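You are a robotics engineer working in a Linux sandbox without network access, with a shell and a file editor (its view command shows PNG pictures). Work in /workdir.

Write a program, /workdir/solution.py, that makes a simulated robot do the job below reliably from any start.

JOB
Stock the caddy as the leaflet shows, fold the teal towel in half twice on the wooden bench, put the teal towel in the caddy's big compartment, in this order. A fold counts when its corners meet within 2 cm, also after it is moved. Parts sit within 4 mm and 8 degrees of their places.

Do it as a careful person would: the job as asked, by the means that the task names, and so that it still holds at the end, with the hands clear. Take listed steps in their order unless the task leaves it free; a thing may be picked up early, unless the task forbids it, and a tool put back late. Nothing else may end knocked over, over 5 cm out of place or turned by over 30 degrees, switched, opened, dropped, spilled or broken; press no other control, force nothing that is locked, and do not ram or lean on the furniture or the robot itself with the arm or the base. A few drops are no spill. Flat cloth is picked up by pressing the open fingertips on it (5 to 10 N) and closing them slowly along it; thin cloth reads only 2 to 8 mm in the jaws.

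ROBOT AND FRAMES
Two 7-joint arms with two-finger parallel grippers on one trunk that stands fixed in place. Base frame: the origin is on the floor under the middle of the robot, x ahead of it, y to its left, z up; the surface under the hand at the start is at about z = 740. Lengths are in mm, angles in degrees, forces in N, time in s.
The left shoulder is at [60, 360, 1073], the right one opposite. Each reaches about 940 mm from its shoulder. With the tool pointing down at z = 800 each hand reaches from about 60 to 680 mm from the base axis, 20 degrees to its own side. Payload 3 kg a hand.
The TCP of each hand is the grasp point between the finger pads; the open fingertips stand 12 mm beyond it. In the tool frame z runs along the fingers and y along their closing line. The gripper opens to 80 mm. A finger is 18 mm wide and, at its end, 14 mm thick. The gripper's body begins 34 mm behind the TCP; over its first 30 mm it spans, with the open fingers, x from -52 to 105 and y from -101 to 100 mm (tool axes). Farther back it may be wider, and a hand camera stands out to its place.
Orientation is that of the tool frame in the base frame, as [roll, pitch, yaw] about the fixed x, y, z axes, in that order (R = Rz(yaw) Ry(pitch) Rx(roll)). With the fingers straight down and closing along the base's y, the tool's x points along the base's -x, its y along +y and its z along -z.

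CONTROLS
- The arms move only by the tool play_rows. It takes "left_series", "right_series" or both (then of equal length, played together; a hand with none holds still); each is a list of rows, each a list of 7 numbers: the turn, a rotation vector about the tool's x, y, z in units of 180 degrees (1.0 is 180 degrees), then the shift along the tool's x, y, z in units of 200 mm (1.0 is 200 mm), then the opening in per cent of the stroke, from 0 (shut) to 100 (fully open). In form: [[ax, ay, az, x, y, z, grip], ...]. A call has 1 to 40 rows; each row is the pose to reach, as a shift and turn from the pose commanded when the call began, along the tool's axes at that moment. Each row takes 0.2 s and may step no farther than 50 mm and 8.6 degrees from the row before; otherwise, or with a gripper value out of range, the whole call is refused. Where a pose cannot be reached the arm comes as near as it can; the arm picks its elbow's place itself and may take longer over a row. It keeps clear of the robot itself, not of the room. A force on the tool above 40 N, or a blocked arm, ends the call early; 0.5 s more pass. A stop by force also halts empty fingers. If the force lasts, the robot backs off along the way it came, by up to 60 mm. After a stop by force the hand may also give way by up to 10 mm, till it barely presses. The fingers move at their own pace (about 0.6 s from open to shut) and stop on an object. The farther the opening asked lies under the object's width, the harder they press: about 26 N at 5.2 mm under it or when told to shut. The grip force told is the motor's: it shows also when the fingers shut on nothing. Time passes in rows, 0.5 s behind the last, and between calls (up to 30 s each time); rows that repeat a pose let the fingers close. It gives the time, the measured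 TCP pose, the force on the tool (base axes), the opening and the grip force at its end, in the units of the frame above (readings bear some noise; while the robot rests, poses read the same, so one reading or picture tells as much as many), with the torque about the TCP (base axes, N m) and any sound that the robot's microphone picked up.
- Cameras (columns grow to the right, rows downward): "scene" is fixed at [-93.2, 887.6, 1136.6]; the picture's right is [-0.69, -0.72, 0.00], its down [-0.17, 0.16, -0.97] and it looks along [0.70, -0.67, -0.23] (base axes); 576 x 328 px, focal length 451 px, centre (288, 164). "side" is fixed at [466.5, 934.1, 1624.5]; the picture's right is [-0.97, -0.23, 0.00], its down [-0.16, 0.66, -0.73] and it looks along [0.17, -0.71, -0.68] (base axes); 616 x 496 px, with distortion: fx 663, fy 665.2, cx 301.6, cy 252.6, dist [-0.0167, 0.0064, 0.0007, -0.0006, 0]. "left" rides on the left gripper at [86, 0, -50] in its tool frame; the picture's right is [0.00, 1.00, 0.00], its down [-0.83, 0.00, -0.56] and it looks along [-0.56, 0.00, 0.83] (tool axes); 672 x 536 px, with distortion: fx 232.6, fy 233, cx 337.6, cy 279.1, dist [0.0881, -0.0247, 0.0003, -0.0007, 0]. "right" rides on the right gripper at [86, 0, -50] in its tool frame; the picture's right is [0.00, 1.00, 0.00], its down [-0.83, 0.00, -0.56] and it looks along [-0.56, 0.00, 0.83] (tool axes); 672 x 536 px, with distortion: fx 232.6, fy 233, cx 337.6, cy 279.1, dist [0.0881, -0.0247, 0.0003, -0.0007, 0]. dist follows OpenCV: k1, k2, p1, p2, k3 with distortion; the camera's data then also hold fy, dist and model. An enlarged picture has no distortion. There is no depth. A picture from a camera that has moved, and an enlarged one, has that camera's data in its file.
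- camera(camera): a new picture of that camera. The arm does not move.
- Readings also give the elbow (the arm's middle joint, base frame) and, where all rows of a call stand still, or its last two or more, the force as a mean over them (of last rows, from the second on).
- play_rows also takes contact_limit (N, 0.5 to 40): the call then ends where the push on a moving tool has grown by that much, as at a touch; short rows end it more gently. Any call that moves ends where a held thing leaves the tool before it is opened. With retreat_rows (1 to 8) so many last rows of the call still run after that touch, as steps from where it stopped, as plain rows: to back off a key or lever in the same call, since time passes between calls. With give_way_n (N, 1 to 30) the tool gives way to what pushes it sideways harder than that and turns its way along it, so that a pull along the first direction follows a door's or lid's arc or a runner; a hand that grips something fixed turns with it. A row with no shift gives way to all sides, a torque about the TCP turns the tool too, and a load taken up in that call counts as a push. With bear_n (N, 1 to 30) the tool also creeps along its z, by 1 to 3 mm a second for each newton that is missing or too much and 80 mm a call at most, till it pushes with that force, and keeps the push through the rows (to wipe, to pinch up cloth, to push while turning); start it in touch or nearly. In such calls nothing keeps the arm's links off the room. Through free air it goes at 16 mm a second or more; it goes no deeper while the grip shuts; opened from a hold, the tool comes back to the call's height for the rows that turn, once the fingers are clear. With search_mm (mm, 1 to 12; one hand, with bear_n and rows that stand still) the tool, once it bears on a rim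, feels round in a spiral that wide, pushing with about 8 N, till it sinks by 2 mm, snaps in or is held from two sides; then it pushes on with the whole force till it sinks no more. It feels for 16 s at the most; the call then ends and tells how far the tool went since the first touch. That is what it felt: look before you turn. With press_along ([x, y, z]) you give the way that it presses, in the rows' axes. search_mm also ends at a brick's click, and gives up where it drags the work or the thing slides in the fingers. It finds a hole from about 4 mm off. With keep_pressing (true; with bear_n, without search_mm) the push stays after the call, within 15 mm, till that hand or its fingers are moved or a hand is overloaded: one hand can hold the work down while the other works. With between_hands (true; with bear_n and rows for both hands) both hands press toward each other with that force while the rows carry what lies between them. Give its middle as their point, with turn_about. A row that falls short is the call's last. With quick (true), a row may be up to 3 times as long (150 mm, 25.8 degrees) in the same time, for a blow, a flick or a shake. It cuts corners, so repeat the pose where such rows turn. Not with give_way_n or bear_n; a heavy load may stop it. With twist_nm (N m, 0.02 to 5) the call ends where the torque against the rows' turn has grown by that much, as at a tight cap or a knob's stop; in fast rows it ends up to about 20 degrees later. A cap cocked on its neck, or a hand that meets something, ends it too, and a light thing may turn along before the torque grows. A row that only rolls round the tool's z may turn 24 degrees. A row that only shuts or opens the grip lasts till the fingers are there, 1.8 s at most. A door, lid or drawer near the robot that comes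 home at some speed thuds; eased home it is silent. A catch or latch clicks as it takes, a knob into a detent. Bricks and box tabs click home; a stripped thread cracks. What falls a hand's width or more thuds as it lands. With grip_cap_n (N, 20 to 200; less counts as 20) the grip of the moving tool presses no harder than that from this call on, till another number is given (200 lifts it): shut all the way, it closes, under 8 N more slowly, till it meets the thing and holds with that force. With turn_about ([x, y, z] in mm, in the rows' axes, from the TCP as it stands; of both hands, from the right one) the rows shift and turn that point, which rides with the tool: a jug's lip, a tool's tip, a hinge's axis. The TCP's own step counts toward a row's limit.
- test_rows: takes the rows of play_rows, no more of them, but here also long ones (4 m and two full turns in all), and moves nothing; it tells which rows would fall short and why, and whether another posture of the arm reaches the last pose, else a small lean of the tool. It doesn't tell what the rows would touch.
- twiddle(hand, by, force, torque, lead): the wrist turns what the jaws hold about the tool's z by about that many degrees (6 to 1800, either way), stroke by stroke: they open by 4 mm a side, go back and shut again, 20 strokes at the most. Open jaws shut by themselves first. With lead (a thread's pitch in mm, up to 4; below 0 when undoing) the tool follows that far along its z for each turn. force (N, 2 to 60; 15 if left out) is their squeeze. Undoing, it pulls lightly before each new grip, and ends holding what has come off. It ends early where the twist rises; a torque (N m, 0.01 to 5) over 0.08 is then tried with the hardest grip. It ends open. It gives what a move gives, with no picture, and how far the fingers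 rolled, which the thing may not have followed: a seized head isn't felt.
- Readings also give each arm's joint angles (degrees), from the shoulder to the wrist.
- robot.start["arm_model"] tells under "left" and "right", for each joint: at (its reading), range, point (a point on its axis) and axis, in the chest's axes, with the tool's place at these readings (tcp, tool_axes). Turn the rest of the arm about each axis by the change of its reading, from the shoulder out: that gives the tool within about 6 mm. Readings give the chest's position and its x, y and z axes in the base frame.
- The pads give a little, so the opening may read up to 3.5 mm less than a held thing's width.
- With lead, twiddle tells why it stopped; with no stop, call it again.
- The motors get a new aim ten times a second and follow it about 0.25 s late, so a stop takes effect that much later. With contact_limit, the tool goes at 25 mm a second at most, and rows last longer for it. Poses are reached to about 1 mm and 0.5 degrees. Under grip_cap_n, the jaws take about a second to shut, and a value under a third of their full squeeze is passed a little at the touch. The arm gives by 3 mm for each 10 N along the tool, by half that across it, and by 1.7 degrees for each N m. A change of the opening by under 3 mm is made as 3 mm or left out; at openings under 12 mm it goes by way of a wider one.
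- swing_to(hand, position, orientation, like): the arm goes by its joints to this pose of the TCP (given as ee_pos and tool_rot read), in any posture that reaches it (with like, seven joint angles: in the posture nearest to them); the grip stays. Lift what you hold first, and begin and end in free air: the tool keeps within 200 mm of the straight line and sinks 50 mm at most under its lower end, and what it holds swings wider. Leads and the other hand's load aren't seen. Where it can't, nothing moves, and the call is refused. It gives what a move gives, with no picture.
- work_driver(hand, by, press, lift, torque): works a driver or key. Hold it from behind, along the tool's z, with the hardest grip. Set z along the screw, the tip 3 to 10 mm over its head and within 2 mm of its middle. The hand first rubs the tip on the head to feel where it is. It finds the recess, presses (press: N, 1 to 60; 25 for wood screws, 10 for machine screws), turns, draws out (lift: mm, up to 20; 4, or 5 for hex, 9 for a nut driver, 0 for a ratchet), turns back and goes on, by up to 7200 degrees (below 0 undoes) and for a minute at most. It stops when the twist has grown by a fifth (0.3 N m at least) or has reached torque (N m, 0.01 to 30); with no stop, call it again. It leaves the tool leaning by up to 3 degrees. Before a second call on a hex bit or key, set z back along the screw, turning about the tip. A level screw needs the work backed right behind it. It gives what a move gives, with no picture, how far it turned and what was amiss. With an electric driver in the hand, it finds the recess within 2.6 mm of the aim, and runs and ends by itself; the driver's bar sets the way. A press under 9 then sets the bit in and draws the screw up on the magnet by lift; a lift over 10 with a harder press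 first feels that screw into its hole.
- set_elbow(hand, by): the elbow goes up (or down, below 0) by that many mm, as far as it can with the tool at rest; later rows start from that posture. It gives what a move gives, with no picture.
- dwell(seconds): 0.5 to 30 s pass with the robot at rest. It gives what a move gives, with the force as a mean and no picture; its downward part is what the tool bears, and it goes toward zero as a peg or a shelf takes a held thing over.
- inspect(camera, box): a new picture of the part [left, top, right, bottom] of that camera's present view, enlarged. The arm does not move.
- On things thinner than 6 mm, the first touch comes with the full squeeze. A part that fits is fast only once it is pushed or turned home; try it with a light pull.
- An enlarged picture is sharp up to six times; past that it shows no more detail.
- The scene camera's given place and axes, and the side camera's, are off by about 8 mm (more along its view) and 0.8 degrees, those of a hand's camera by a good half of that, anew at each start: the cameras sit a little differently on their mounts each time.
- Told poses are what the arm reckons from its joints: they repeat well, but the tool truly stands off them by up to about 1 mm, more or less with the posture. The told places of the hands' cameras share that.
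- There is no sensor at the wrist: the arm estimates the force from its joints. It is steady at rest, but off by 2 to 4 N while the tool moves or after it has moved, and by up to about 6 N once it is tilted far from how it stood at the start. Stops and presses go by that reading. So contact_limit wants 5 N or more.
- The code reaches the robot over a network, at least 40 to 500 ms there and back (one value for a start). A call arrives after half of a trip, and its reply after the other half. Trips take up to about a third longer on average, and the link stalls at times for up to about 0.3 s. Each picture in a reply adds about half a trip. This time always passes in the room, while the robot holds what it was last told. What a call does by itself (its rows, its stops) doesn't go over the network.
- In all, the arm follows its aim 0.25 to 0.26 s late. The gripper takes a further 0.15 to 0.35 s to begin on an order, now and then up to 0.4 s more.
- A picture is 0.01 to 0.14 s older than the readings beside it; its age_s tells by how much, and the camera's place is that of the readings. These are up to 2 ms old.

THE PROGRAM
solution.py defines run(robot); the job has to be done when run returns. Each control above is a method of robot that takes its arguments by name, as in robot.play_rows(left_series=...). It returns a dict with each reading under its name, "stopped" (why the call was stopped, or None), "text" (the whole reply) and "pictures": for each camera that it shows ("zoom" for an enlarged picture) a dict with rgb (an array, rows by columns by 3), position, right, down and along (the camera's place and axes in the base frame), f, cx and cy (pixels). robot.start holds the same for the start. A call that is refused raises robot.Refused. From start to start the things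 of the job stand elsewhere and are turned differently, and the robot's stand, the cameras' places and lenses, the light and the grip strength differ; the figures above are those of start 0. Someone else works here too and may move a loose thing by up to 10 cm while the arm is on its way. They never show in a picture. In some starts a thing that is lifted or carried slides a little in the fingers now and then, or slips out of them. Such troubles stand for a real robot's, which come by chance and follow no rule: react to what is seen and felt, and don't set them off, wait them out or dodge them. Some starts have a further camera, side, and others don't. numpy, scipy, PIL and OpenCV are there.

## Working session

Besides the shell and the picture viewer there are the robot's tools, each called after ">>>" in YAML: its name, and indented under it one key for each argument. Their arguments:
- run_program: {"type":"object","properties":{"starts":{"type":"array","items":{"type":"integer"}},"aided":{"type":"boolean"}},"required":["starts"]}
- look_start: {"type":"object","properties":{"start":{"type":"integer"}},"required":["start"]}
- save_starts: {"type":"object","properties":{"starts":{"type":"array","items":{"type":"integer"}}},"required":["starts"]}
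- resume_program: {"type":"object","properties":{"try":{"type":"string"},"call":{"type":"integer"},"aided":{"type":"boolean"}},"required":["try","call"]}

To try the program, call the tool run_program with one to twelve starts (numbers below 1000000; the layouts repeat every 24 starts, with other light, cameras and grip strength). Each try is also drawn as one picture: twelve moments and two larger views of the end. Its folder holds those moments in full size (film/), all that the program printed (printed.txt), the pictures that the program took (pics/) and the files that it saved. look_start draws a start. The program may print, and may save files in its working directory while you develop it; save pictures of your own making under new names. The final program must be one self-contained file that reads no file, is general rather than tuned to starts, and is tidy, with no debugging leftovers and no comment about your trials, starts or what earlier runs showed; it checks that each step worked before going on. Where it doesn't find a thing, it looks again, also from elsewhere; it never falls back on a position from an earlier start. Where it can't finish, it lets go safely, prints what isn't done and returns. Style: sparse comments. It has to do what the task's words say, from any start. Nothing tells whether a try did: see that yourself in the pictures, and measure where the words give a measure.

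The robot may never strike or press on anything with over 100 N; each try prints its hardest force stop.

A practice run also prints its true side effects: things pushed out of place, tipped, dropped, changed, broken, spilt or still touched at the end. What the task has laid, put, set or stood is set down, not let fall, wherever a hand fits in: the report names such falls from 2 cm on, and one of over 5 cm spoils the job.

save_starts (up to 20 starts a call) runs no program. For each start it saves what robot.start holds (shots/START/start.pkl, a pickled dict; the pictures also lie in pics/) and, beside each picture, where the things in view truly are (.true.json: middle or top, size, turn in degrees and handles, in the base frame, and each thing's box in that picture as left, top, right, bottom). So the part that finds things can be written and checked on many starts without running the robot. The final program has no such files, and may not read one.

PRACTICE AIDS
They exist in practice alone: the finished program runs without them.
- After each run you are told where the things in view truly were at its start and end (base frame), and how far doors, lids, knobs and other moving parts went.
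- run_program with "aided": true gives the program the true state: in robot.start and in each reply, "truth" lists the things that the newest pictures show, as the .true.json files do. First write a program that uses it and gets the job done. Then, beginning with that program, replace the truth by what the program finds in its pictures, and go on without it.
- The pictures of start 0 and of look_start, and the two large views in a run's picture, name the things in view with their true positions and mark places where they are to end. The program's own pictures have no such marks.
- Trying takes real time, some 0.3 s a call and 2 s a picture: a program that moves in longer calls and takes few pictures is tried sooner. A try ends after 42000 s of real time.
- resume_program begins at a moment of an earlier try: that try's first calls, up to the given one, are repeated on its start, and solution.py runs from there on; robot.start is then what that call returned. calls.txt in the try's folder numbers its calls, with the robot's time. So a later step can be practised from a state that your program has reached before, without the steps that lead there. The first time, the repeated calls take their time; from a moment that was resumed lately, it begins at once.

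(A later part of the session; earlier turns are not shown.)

View /workdir/pics/a.jpg

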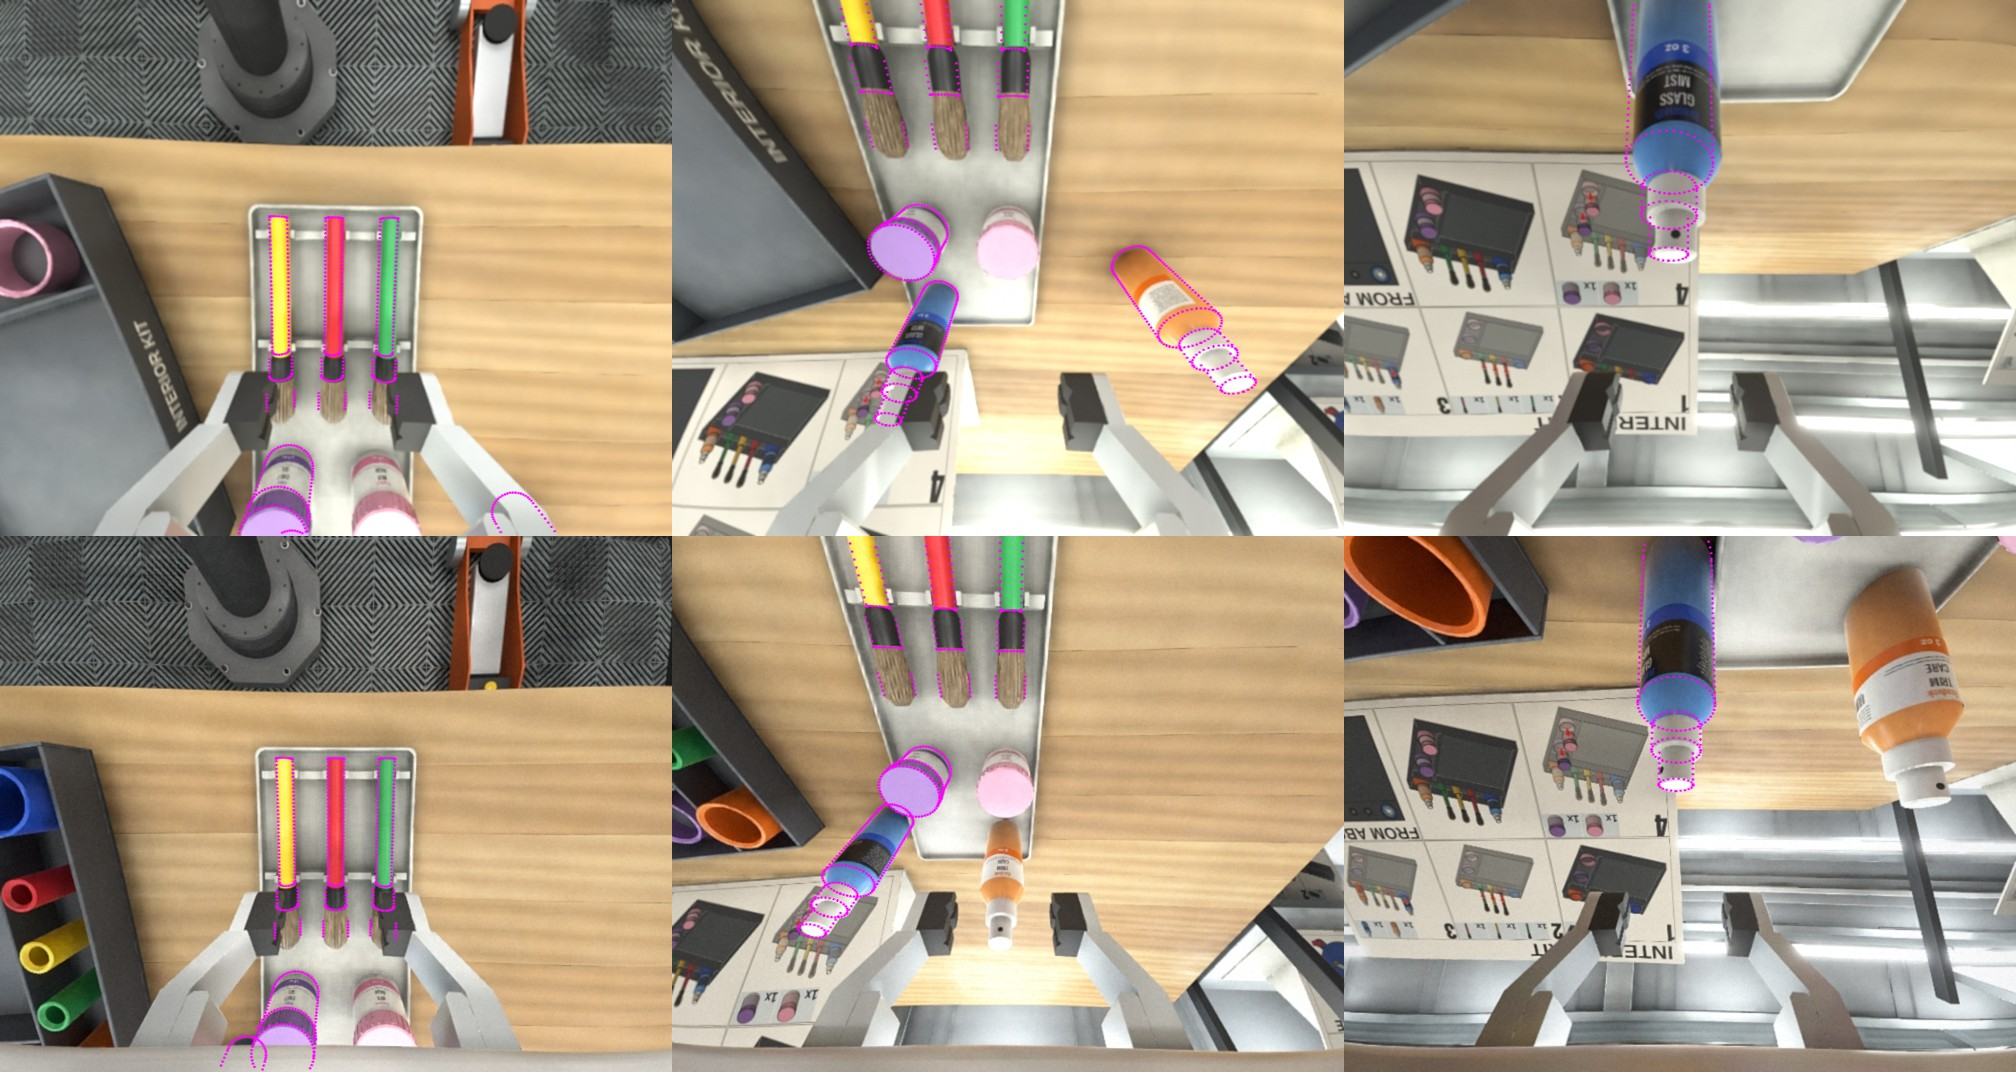

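```bash
cd /workdir && ls && cat build.sh dev.py
```

```text
__pycache__
base.py
build.sh
cal040.pkl
dev.py
geo.pkl
ik.py
last.sh
lib4.py
lq1.py
lq2.py
lq3.py
lq4.py
lq5.py
lq6.py
lq7.py
mk.sh
mont.py
p1.py
p2.py
p3.py
p4.py
p5.py
pics
q.py
q1.py
q10.py
q11.py
q12.py
q13.py
q14.py
q15.py
q2.py
q3.py
q4.py
q5.py
q6.py
q7.py
q8.py
q9.py
q_flat.py
runs
setway.py
shots
show.sh
sift_mount.py
sim
solution.py
src
start0
sv.py
t_a.py
t_b.py
t_c2.py
t_c3.py
t_c4.py
t_cad.py
t_cal.py
t_g.py
t_geo.py
t_hue.py
t_ik.py
t_ik2.py
t_ik3.py
t_lay.py
t_out.py
t_p1.py
t_parts.py
t_plan.py
t_plan2.py
t_r.py
tl.py
tl2.py
vw.py
#!/bin/bash
# build.sh [probe.py] : src + dev + probe -> solution.py ; build.sh final : src only
if [ "$1" = final ]; then cat src/*.py > solution.py; else cat src/*.py dev.py $1 > solution.py; fi
python3 -m py_compile solution.py


# ---------------------------------------------------------------- DEV ONLY
import time as _time
_LOG = open("log.txt", "w")
def _fmt(w):
    if isinstance(w, (np.ndarray, list, tuple)):
        try:
            a = np.array(w, float)
            return str(np.round(a, 1 if np.abs(a).max() < 100 else 0).tolist()).replace(".0,", ",").replace(".0]", "]").replace(" ", "")
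        except Exception:
            return str(w)
    return "%.1f" % w if isinstance(w, (float, np.floating)) else str(w)
class Spy:
    me = None
    def __init__(s, robot):
        s._r = robot; s.start = robot.start; s.Refused = robot.Refused; s.n = 0; s.t = robot.start.get("t", 0)
        s.truth = {t["name"]: t for t in robot.start.get("truth", [])}; Spy.me = s
    def __getattr__(s, k):
        f = getattr(s._r, k)
        def call(**kw):
            r = f(**kw); s.n += 1; s.t = r.get("t", s.t)
            if k in ("camera", "inspect"):
                for t in r.get("truth", []):
                    s.truth[t["name"]] = t
                    if t["name"] == "teal towel" and DEV_TOWEL:
                        note("  TRUTH", kw["camera"], t["own_corners"], "top", t["top_z"], "open", str(t["lies_open"]))
            return r
        return call
DEV_TOWEL = True
def note(*words):
    s = Spy.me
    print("%3d %5.1f" % (s.n, s.t) if s else "", *map(_fmt, words), file=_LOG, flush=True)
```

```bash
cd /workdir && cat src/a_core.py src/b_hands.py
```

```text
"""Stock the caddy as its leaflet shows, fold the teal towel twice and put it into the caddy."""
from dataclasses import dataclass

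import cv2
import numpy as np
from scipy import ndimage
from scipy.optimize import least_squares
from scipy.spatial.transform import Rotation

LEFT, RIGHT = "left", "right"
SHOULDER = {LEFT: np.array([60.0, 360.0, 1073.0]), RIGHT: np.array([60.0, -360.0, 1073.0])}
BENCH_Z = 740.0
CLEAR_Z = 960.0
OPEN = 80.0
UP = np.array([0.0, 0.0, 1.0])
CAMERA_AT = np.array([86.0, 0.0, -50.0])
CAMERA_LOOKS = np.array([-0.56, 0.0, 0.83])


class Failed(Exception):
    pass


def note(*words):
    pass


# ---------------------------------------------------------------- geometry

def unit(v):
    v = np.asarray(v, float)
    return v / max(np.linalg.norm(v), 1e-9)


def dist(a, b):
    return float(np.linalg.norm(np.asarray(a, float) - b))


def at(xy, z):
    return np.array([xy[0], xy[1], z], float)


def heading(v):
    return float(np.degrees(np.arctan2(v[1], v[0])))


def toward(angle):
    return np.array([np.cos(np.radians(angle)), np.sin(np.radians(angle))])


def leftward(v):
    return np.array([-v[1], v[0]])


def wrap(angle):
    return (angle + 180.0) % 360.0 - 180.0


def about(axis, angle):
    return Rotation.from_euler(axis, angle, degrees=True).as_matrix()


def turn_between(a, b):
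    return float(np.degrees(Rotation.from_matrix(a.T @ b).magnitude()))


def tool(yaw, tilt=0.0):
    """Fingers down, camera on the side away from `yaw`; a tilt swings the fingers toward `yaw`."""
    return about("z", yaw) @ about("y", -tilt) @ np.diag([-1.0, 1.0, -1.0])


# ---------------------------------------------------------------- pictures

class View:
    """A picture with its camera. `mount` corrects the camera's place and turn, in its own axes."""

    def __init__(self, picture, mount=None):
        self.rgb = np.ascontiguousarray(picture["rgb"][:, :, :3])
        self.told_at = np.array(picture["position"], float)
        axes = np.array([picture["right"], picture["down"], picture["along"]], float).T
        self.told_axes = Rotation.from_matrix(axes).as_matrix()
        self.f = np.array([picture["f"], picture.get("fy", picture["f"])], float)
        self.c = np.array([picture["cx"], picture["cy"]], float) - 0.5
        self.lens = np.array(picture.get("dist", np.zeros(5)), float)
        self.remount(np.zeros(6) if mount is None else mount)

    def remount(self, mount):
        self.eye = self.told_at + self.told_axes @ mount[:3]
        self.axes = self.told_axes @ Rotation.from_rotvec(mount[3:], degrees=True).as_matrix()

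    def project(self, points):
        q = (np.asarray(points, float) - self.eye) @ self.axes
        depth = np.maximum(q[..., 2], 1e-3)
        x, y = q[..., 0] / depth, q[..., 1] / depth
        r2 = np.minimum(x * x + y * y, 4.0)
        k1, k2, p1, p2, k3 = self.lens
        gain = 1 + r2 * (k1 + r2 * (k2 + r2 * k3))
        u = x * gain + 2 * p1 * x * y + p2 * (r2 + 2 * x * x)
        v = y * gain + p1 * (r2 + 2 * y * y) + 2 * p2 * x * y
        return np.stack([u, v], -1) * self.f + self.c

    def shows(self, points, margin=3):
        uv = self.project(points)
        ahead = (np.asarray(points) - self.eye) @ self.axes[:, 2] > 10
        return ahead & ((uv > margin) & (uv < np.array(self.rgb.shape[1::-1]) - margin)).all(-1)

    def rays(self, pixels):
        pixels = np.asarray(pixels, float)
        k = np.array([[self.f[0], 0, self.c[0]], [0, self.f[1], self.c[1]], [0, 0, 1]])
        xy = cv2.undistortPoints(pixels.reshape(-1, 1, 2), k, self.lens).reshape(-1, 2)
        d = np.column_stack([xy, np.ones(len(xy))]) @ self.axes.T
        return (d / np.linalg.norm(d, axis=1, keepdims=True)).reshape(pixels.shape[:-1] + (3,))

    def on_level(self, pixels, z):
        d = self.rays(pixels)
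        return self.eye + d * ((z - self.eye[2]) / np.minimum(d[..., 2], -1e-3))[..., None]

    def slopes(self, blur):
        soft = cv2.GaussianBlur(self.rgb.astype(np.float32), (0, 0), blur)
        return [cv2.Sobel(soft, cv2.CV_32F, k, 1 - k, scale=0.125) for k in (1, 0)]

    def sample(self, image, points):
        uv = self.project(points).astype(np.float32)
        return cv2.remap(image, uv[..., 0], uv[..., 1], cv2.INTER_LINEAR, borderValue=0)


class Plan:
    """A grid on the bench: rows run along x, columns along y."""

    def __init__(self, low, high, pitch=1.0):
        self.low, self.pitch = np.array(low, float), pitch
        self.xy = np.stack(np.meshgrid(np.arange(low[0], high[0], pitch), np.arange(low[1], high[1], pitch),
                                       indexing="ij"), -1)

    def draw(self, view, image, z):
        return view.sample(image, np.dstack([self.xy, np.full(self.xy.shape[:2], z)]))

    def outline(self, mask):
        contours, _ = cv2.findContours(mask.astype(np.uint8), cv2.RETR_EXTERNAL, cv2.CHAIN_APPROX_NONE)
        if not contours:
            return None
        line = max(contours, key=cv2.contourArea)[:, 0, ::-1] * self.pitch + self.low
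        return line if cv2.contourArea(line.astype(np.float32), True) > 0 else line[::-1]


def tealness(rgb):
    """Above 0.5 where the picture shows the towel."""
    r, g, b = cv2.split(cv2.GaussianBlur(rgb.astype(np.float32), (0, 0), 0.7))
    green = (g - r) / (g + r + 12)
    blue = (b - g) / (b + g + 12)
    return np.clip(np.minimum(green / 0.24, np.minimum((0.17 - blue) / 0.12, (blue + 0.26) / 0.16)), 0, 1)


# ---------------------------------------------------------------- moving

class To:
    """A waypoint; what is left out stays as it was. The grip is the opening in mm."""

    def __init__(self, p=None, R=None, grip=None):
        self.p, self.R, self.grip = None if p is None else np.array(p, float), R, grip

    def after(self, last):
        return To(*(old if new is None else new for new, old in
                    ((self.p, last.p), (self.R, last.R), (self.grip, last.grip))))


def between(a, b, share):
    turn = Rotation.from_matrix(a.R.T @ b.R).as_rotvec() * share
    return To(a.p + (b.p - a.p) * share, a.R @ Rotation.from_rotvec(turn).as_matrix(), b.grip)


def wrist(hand, p, R):
    """Where the wrist stands when it is as near to the shoulder as this pose allows."""
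    axis = R[:, 2]
    flange = p - 207 * axis
    back = SHOULDER[hand] - flange
    return flange + 88 * unit(back - axis * (back @ axis))


def slack(hand, p, R):
    """How much farther the arm could stretch."""
    return 712 - dist(wrist(hand, np.asarray(p, float), R), SHOULDER[hand])


def leaning(hand, p, R, most=30):
    """R, leant away from the shoulder as far as it takes to reach p."""
    out = heading(p[:2] - SHOULDER[hand][:2])
    for lean in range(0, most + 1, 3):
        leant = about("z", out) @ about("y", -lean) @ about("z", -out) @ R
        if slack(hand, p, leant) > 8:
            break
    return leant


def bearing(hand, p):
    return heading(p[:2] - SHOULDER[hand][:2])


def yaw_and_tilt(hand, p, R):
    """The angles of `tool` for this pose, the yaw taken within the turn that the wrist has."""
    middle = bearing(hand, p) + (-45 if hand == LEFT else 45)
    yaw = middle + wrap(heading(R[:, 1]) - 90 - middle)
    return np.array([yaw, np.degrees(np.arctan2(R[:2, 2] @ toward(yaw), -R[2, 2]))])


def route(hand, start, end, height):
    """Waypoints that go up to a clear height, over (drawn in where the arm would be too short) and down."""
    a, b = (at(w.p, max(w.p[2], height)) for w in (start, end))
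    first, last = (yaw_and_tilt(hand, w.p, w.R) for w in (start, end))
    spare = min(slack(hand, a, start.R), slack(hand, b, end.R))
    path = [To(a, start.R)] * int(a[2] > start.p[2] + 1)
    count = int(max(dist(a, b) / 120, np.abs(last - first).max() / 22)) + 1
    for share in np.arange(1, count) / count:
        p, R = a + (b - a) * share, tool(*first + (last - first) * share)
        while slack(hand, p, R) < min(spare + 120 * min(share, 1 - share), 40):
            p = p - at(toward(bearing(hand, p)), 0) * 4
        path.append(To(p, R))
    return path + [To(b, end.R, end.grip)] + [end] * int(b[2] > end.p[2] + 1)


def viewpoint(hand, target, far, turn=0.0, tilt=-10.0, lowest=CLEAR_Z):
    """A pose whose camera looks at the target, more aslant where the arm is too short."""
    for lean in np.arange(tilt, 40, 5):
        R = tool(bearing(hand, target) + turn, lean)
        p = target - R @ (far * CAMERA_LOOKS + CAMERA_AT)
        p = p + R @ CAMERA_LOOKS * min(0, (lowest - p[2]) / (R[2] @ CAMERA_LOOKS))
        if slack(hand, p, R) > 25:
            break
    return To(p, R)


class Hands:
    def __init__(self, robot):
        self.robot = robot
        self.read = robot.start if "t" in robot.start else robot.dwell(seconds=0.5)
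        self.grip = {h: min(self.width(h), OPEN) if self.width(h) > 12 else 0.0 for h in SHOULDER}
        self.sunk = {h: np.zeros(3) for h in SHOULDER}
        self.mount = {h: np.zeros(6) for h in SHOULDER}

    def p(self, hand):
        return np.array(self.read[hand + "_ee_pos"], float)

    def R(self, hand):
        return about("xyz", self.read[hand + "_tool_rot"])

    def width(self, hand):
        return float(self.read[hand + "_width"])

    def now(self, hand):
        return To(self.p(hand) + self.sunk[hand], self.R(hand), self.grip[hand])

    def look(self, hand):
        return View(self.robot.camera(camera=hand)["pictures"][hand], self.mount[hand])

    def steps(self, paths, step, turn):
        last = {h: self.now(h) for h in paths}
        steps = {h: [] for h in paths}
        for k in range(max(map(len, paths.values()))):
            aim = {h: (path[k] if k < len(path) else To()).after(last[h]) for h, path in paths.items()}
            n = max(max(dist(aim[h].p, last[h].p) / step, turn_between(aim[h].R, last[h].R) / turn) for h in paths)
            n = max(int(np.ceil(n)), 1)
            for h in paths:
                steps[h] += [between(last[h], aim[h], i / n) for i in range(1, n + 1)]
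            last = aim
        return steps

    def rows(self, hand, steps):
        now = self.now(hand)
        return [[float(v) for v in (*Rotation.from_matrix(now.R.T @ s.R).as_rotvec() / np.pi,
                                    *now.R.T @ (s.p - now.p) / 200, s.grip * 100 / OPEN)] for s in steps]

    def move(self, paths, step=42.0, turn=7.5, **options):
        """Plays the hands' waypoints side by side; returns why the move was stopped, or None."""
        steps = self.steps(paths, step, turn)
        total = len(next(iter(steps.values())))
        for first in range(0, total, 38):
            part = {h: s[first:first + 38] for h, s in steps.items()}
            series = {h + "_series": self.rows(h, s) for h, s in part.items()}
            self.read = self.robot.play_rows(**series, **options)
            for h, s in part.items():
                self.grip[h] = s[-1].grip
                way = self.R(h) @ options.get("press_along", UP)
                self.sunk[h] = way * 0.33 * options.get("bear_n", 0)
            if self.read["stopped"]:
                note("stopped", self.read["stopped"])
                return self.read["stopped"]
        for h, s in steps.items():
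            if not options and dist(self.p(h), s[-1].p) > 8:
                note("short", h, s[-1].p, self.p(h), self.read[h + "_joint angles"])
                return "out of reach"
        return None

    def go(self, hand, *path, **options):
        return self.move({hand: list(path)}, **options)

    def travel(self, hand, end, height=CLEAR_Z):
        stop = self.go(hand, *route(hand, self.now(hand), end, height))
        if stop:
            raise Failed(f"the {hand} hand could not go on ({stop})")

    def rise(self, hand, z, **options):
        if self.p(hand)[2] < z:
            return self.go(hand, To(at(self.p(hand), z)), **options)

    def set_grip(self, hand, grip):
        self.go(hand, *[To(grip=grip)] * 3)
        return self.width(hand)

    def pinch(self, hand, xy, R, opening=70.0, level=BENCH_Z):
        """Presses the open fingertips on cloth and closes them slowly; returns the width held."""
        self.go(hand, To(at(xy, level + 60), R, opening))
        self.go(hand, To(at(xy, level + 17)), step=22)
        closing = [To(grip=g) for g in [opening, *np.linspace(opening, 0, 9)]]
        self.go(hand, *closing, bear_n=7, press_along=[float(v) for v in -R[2]])
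        note("pinch", hand, xy, self.p(hand)[2], self.width(hand))
        return self.width(hand)
```

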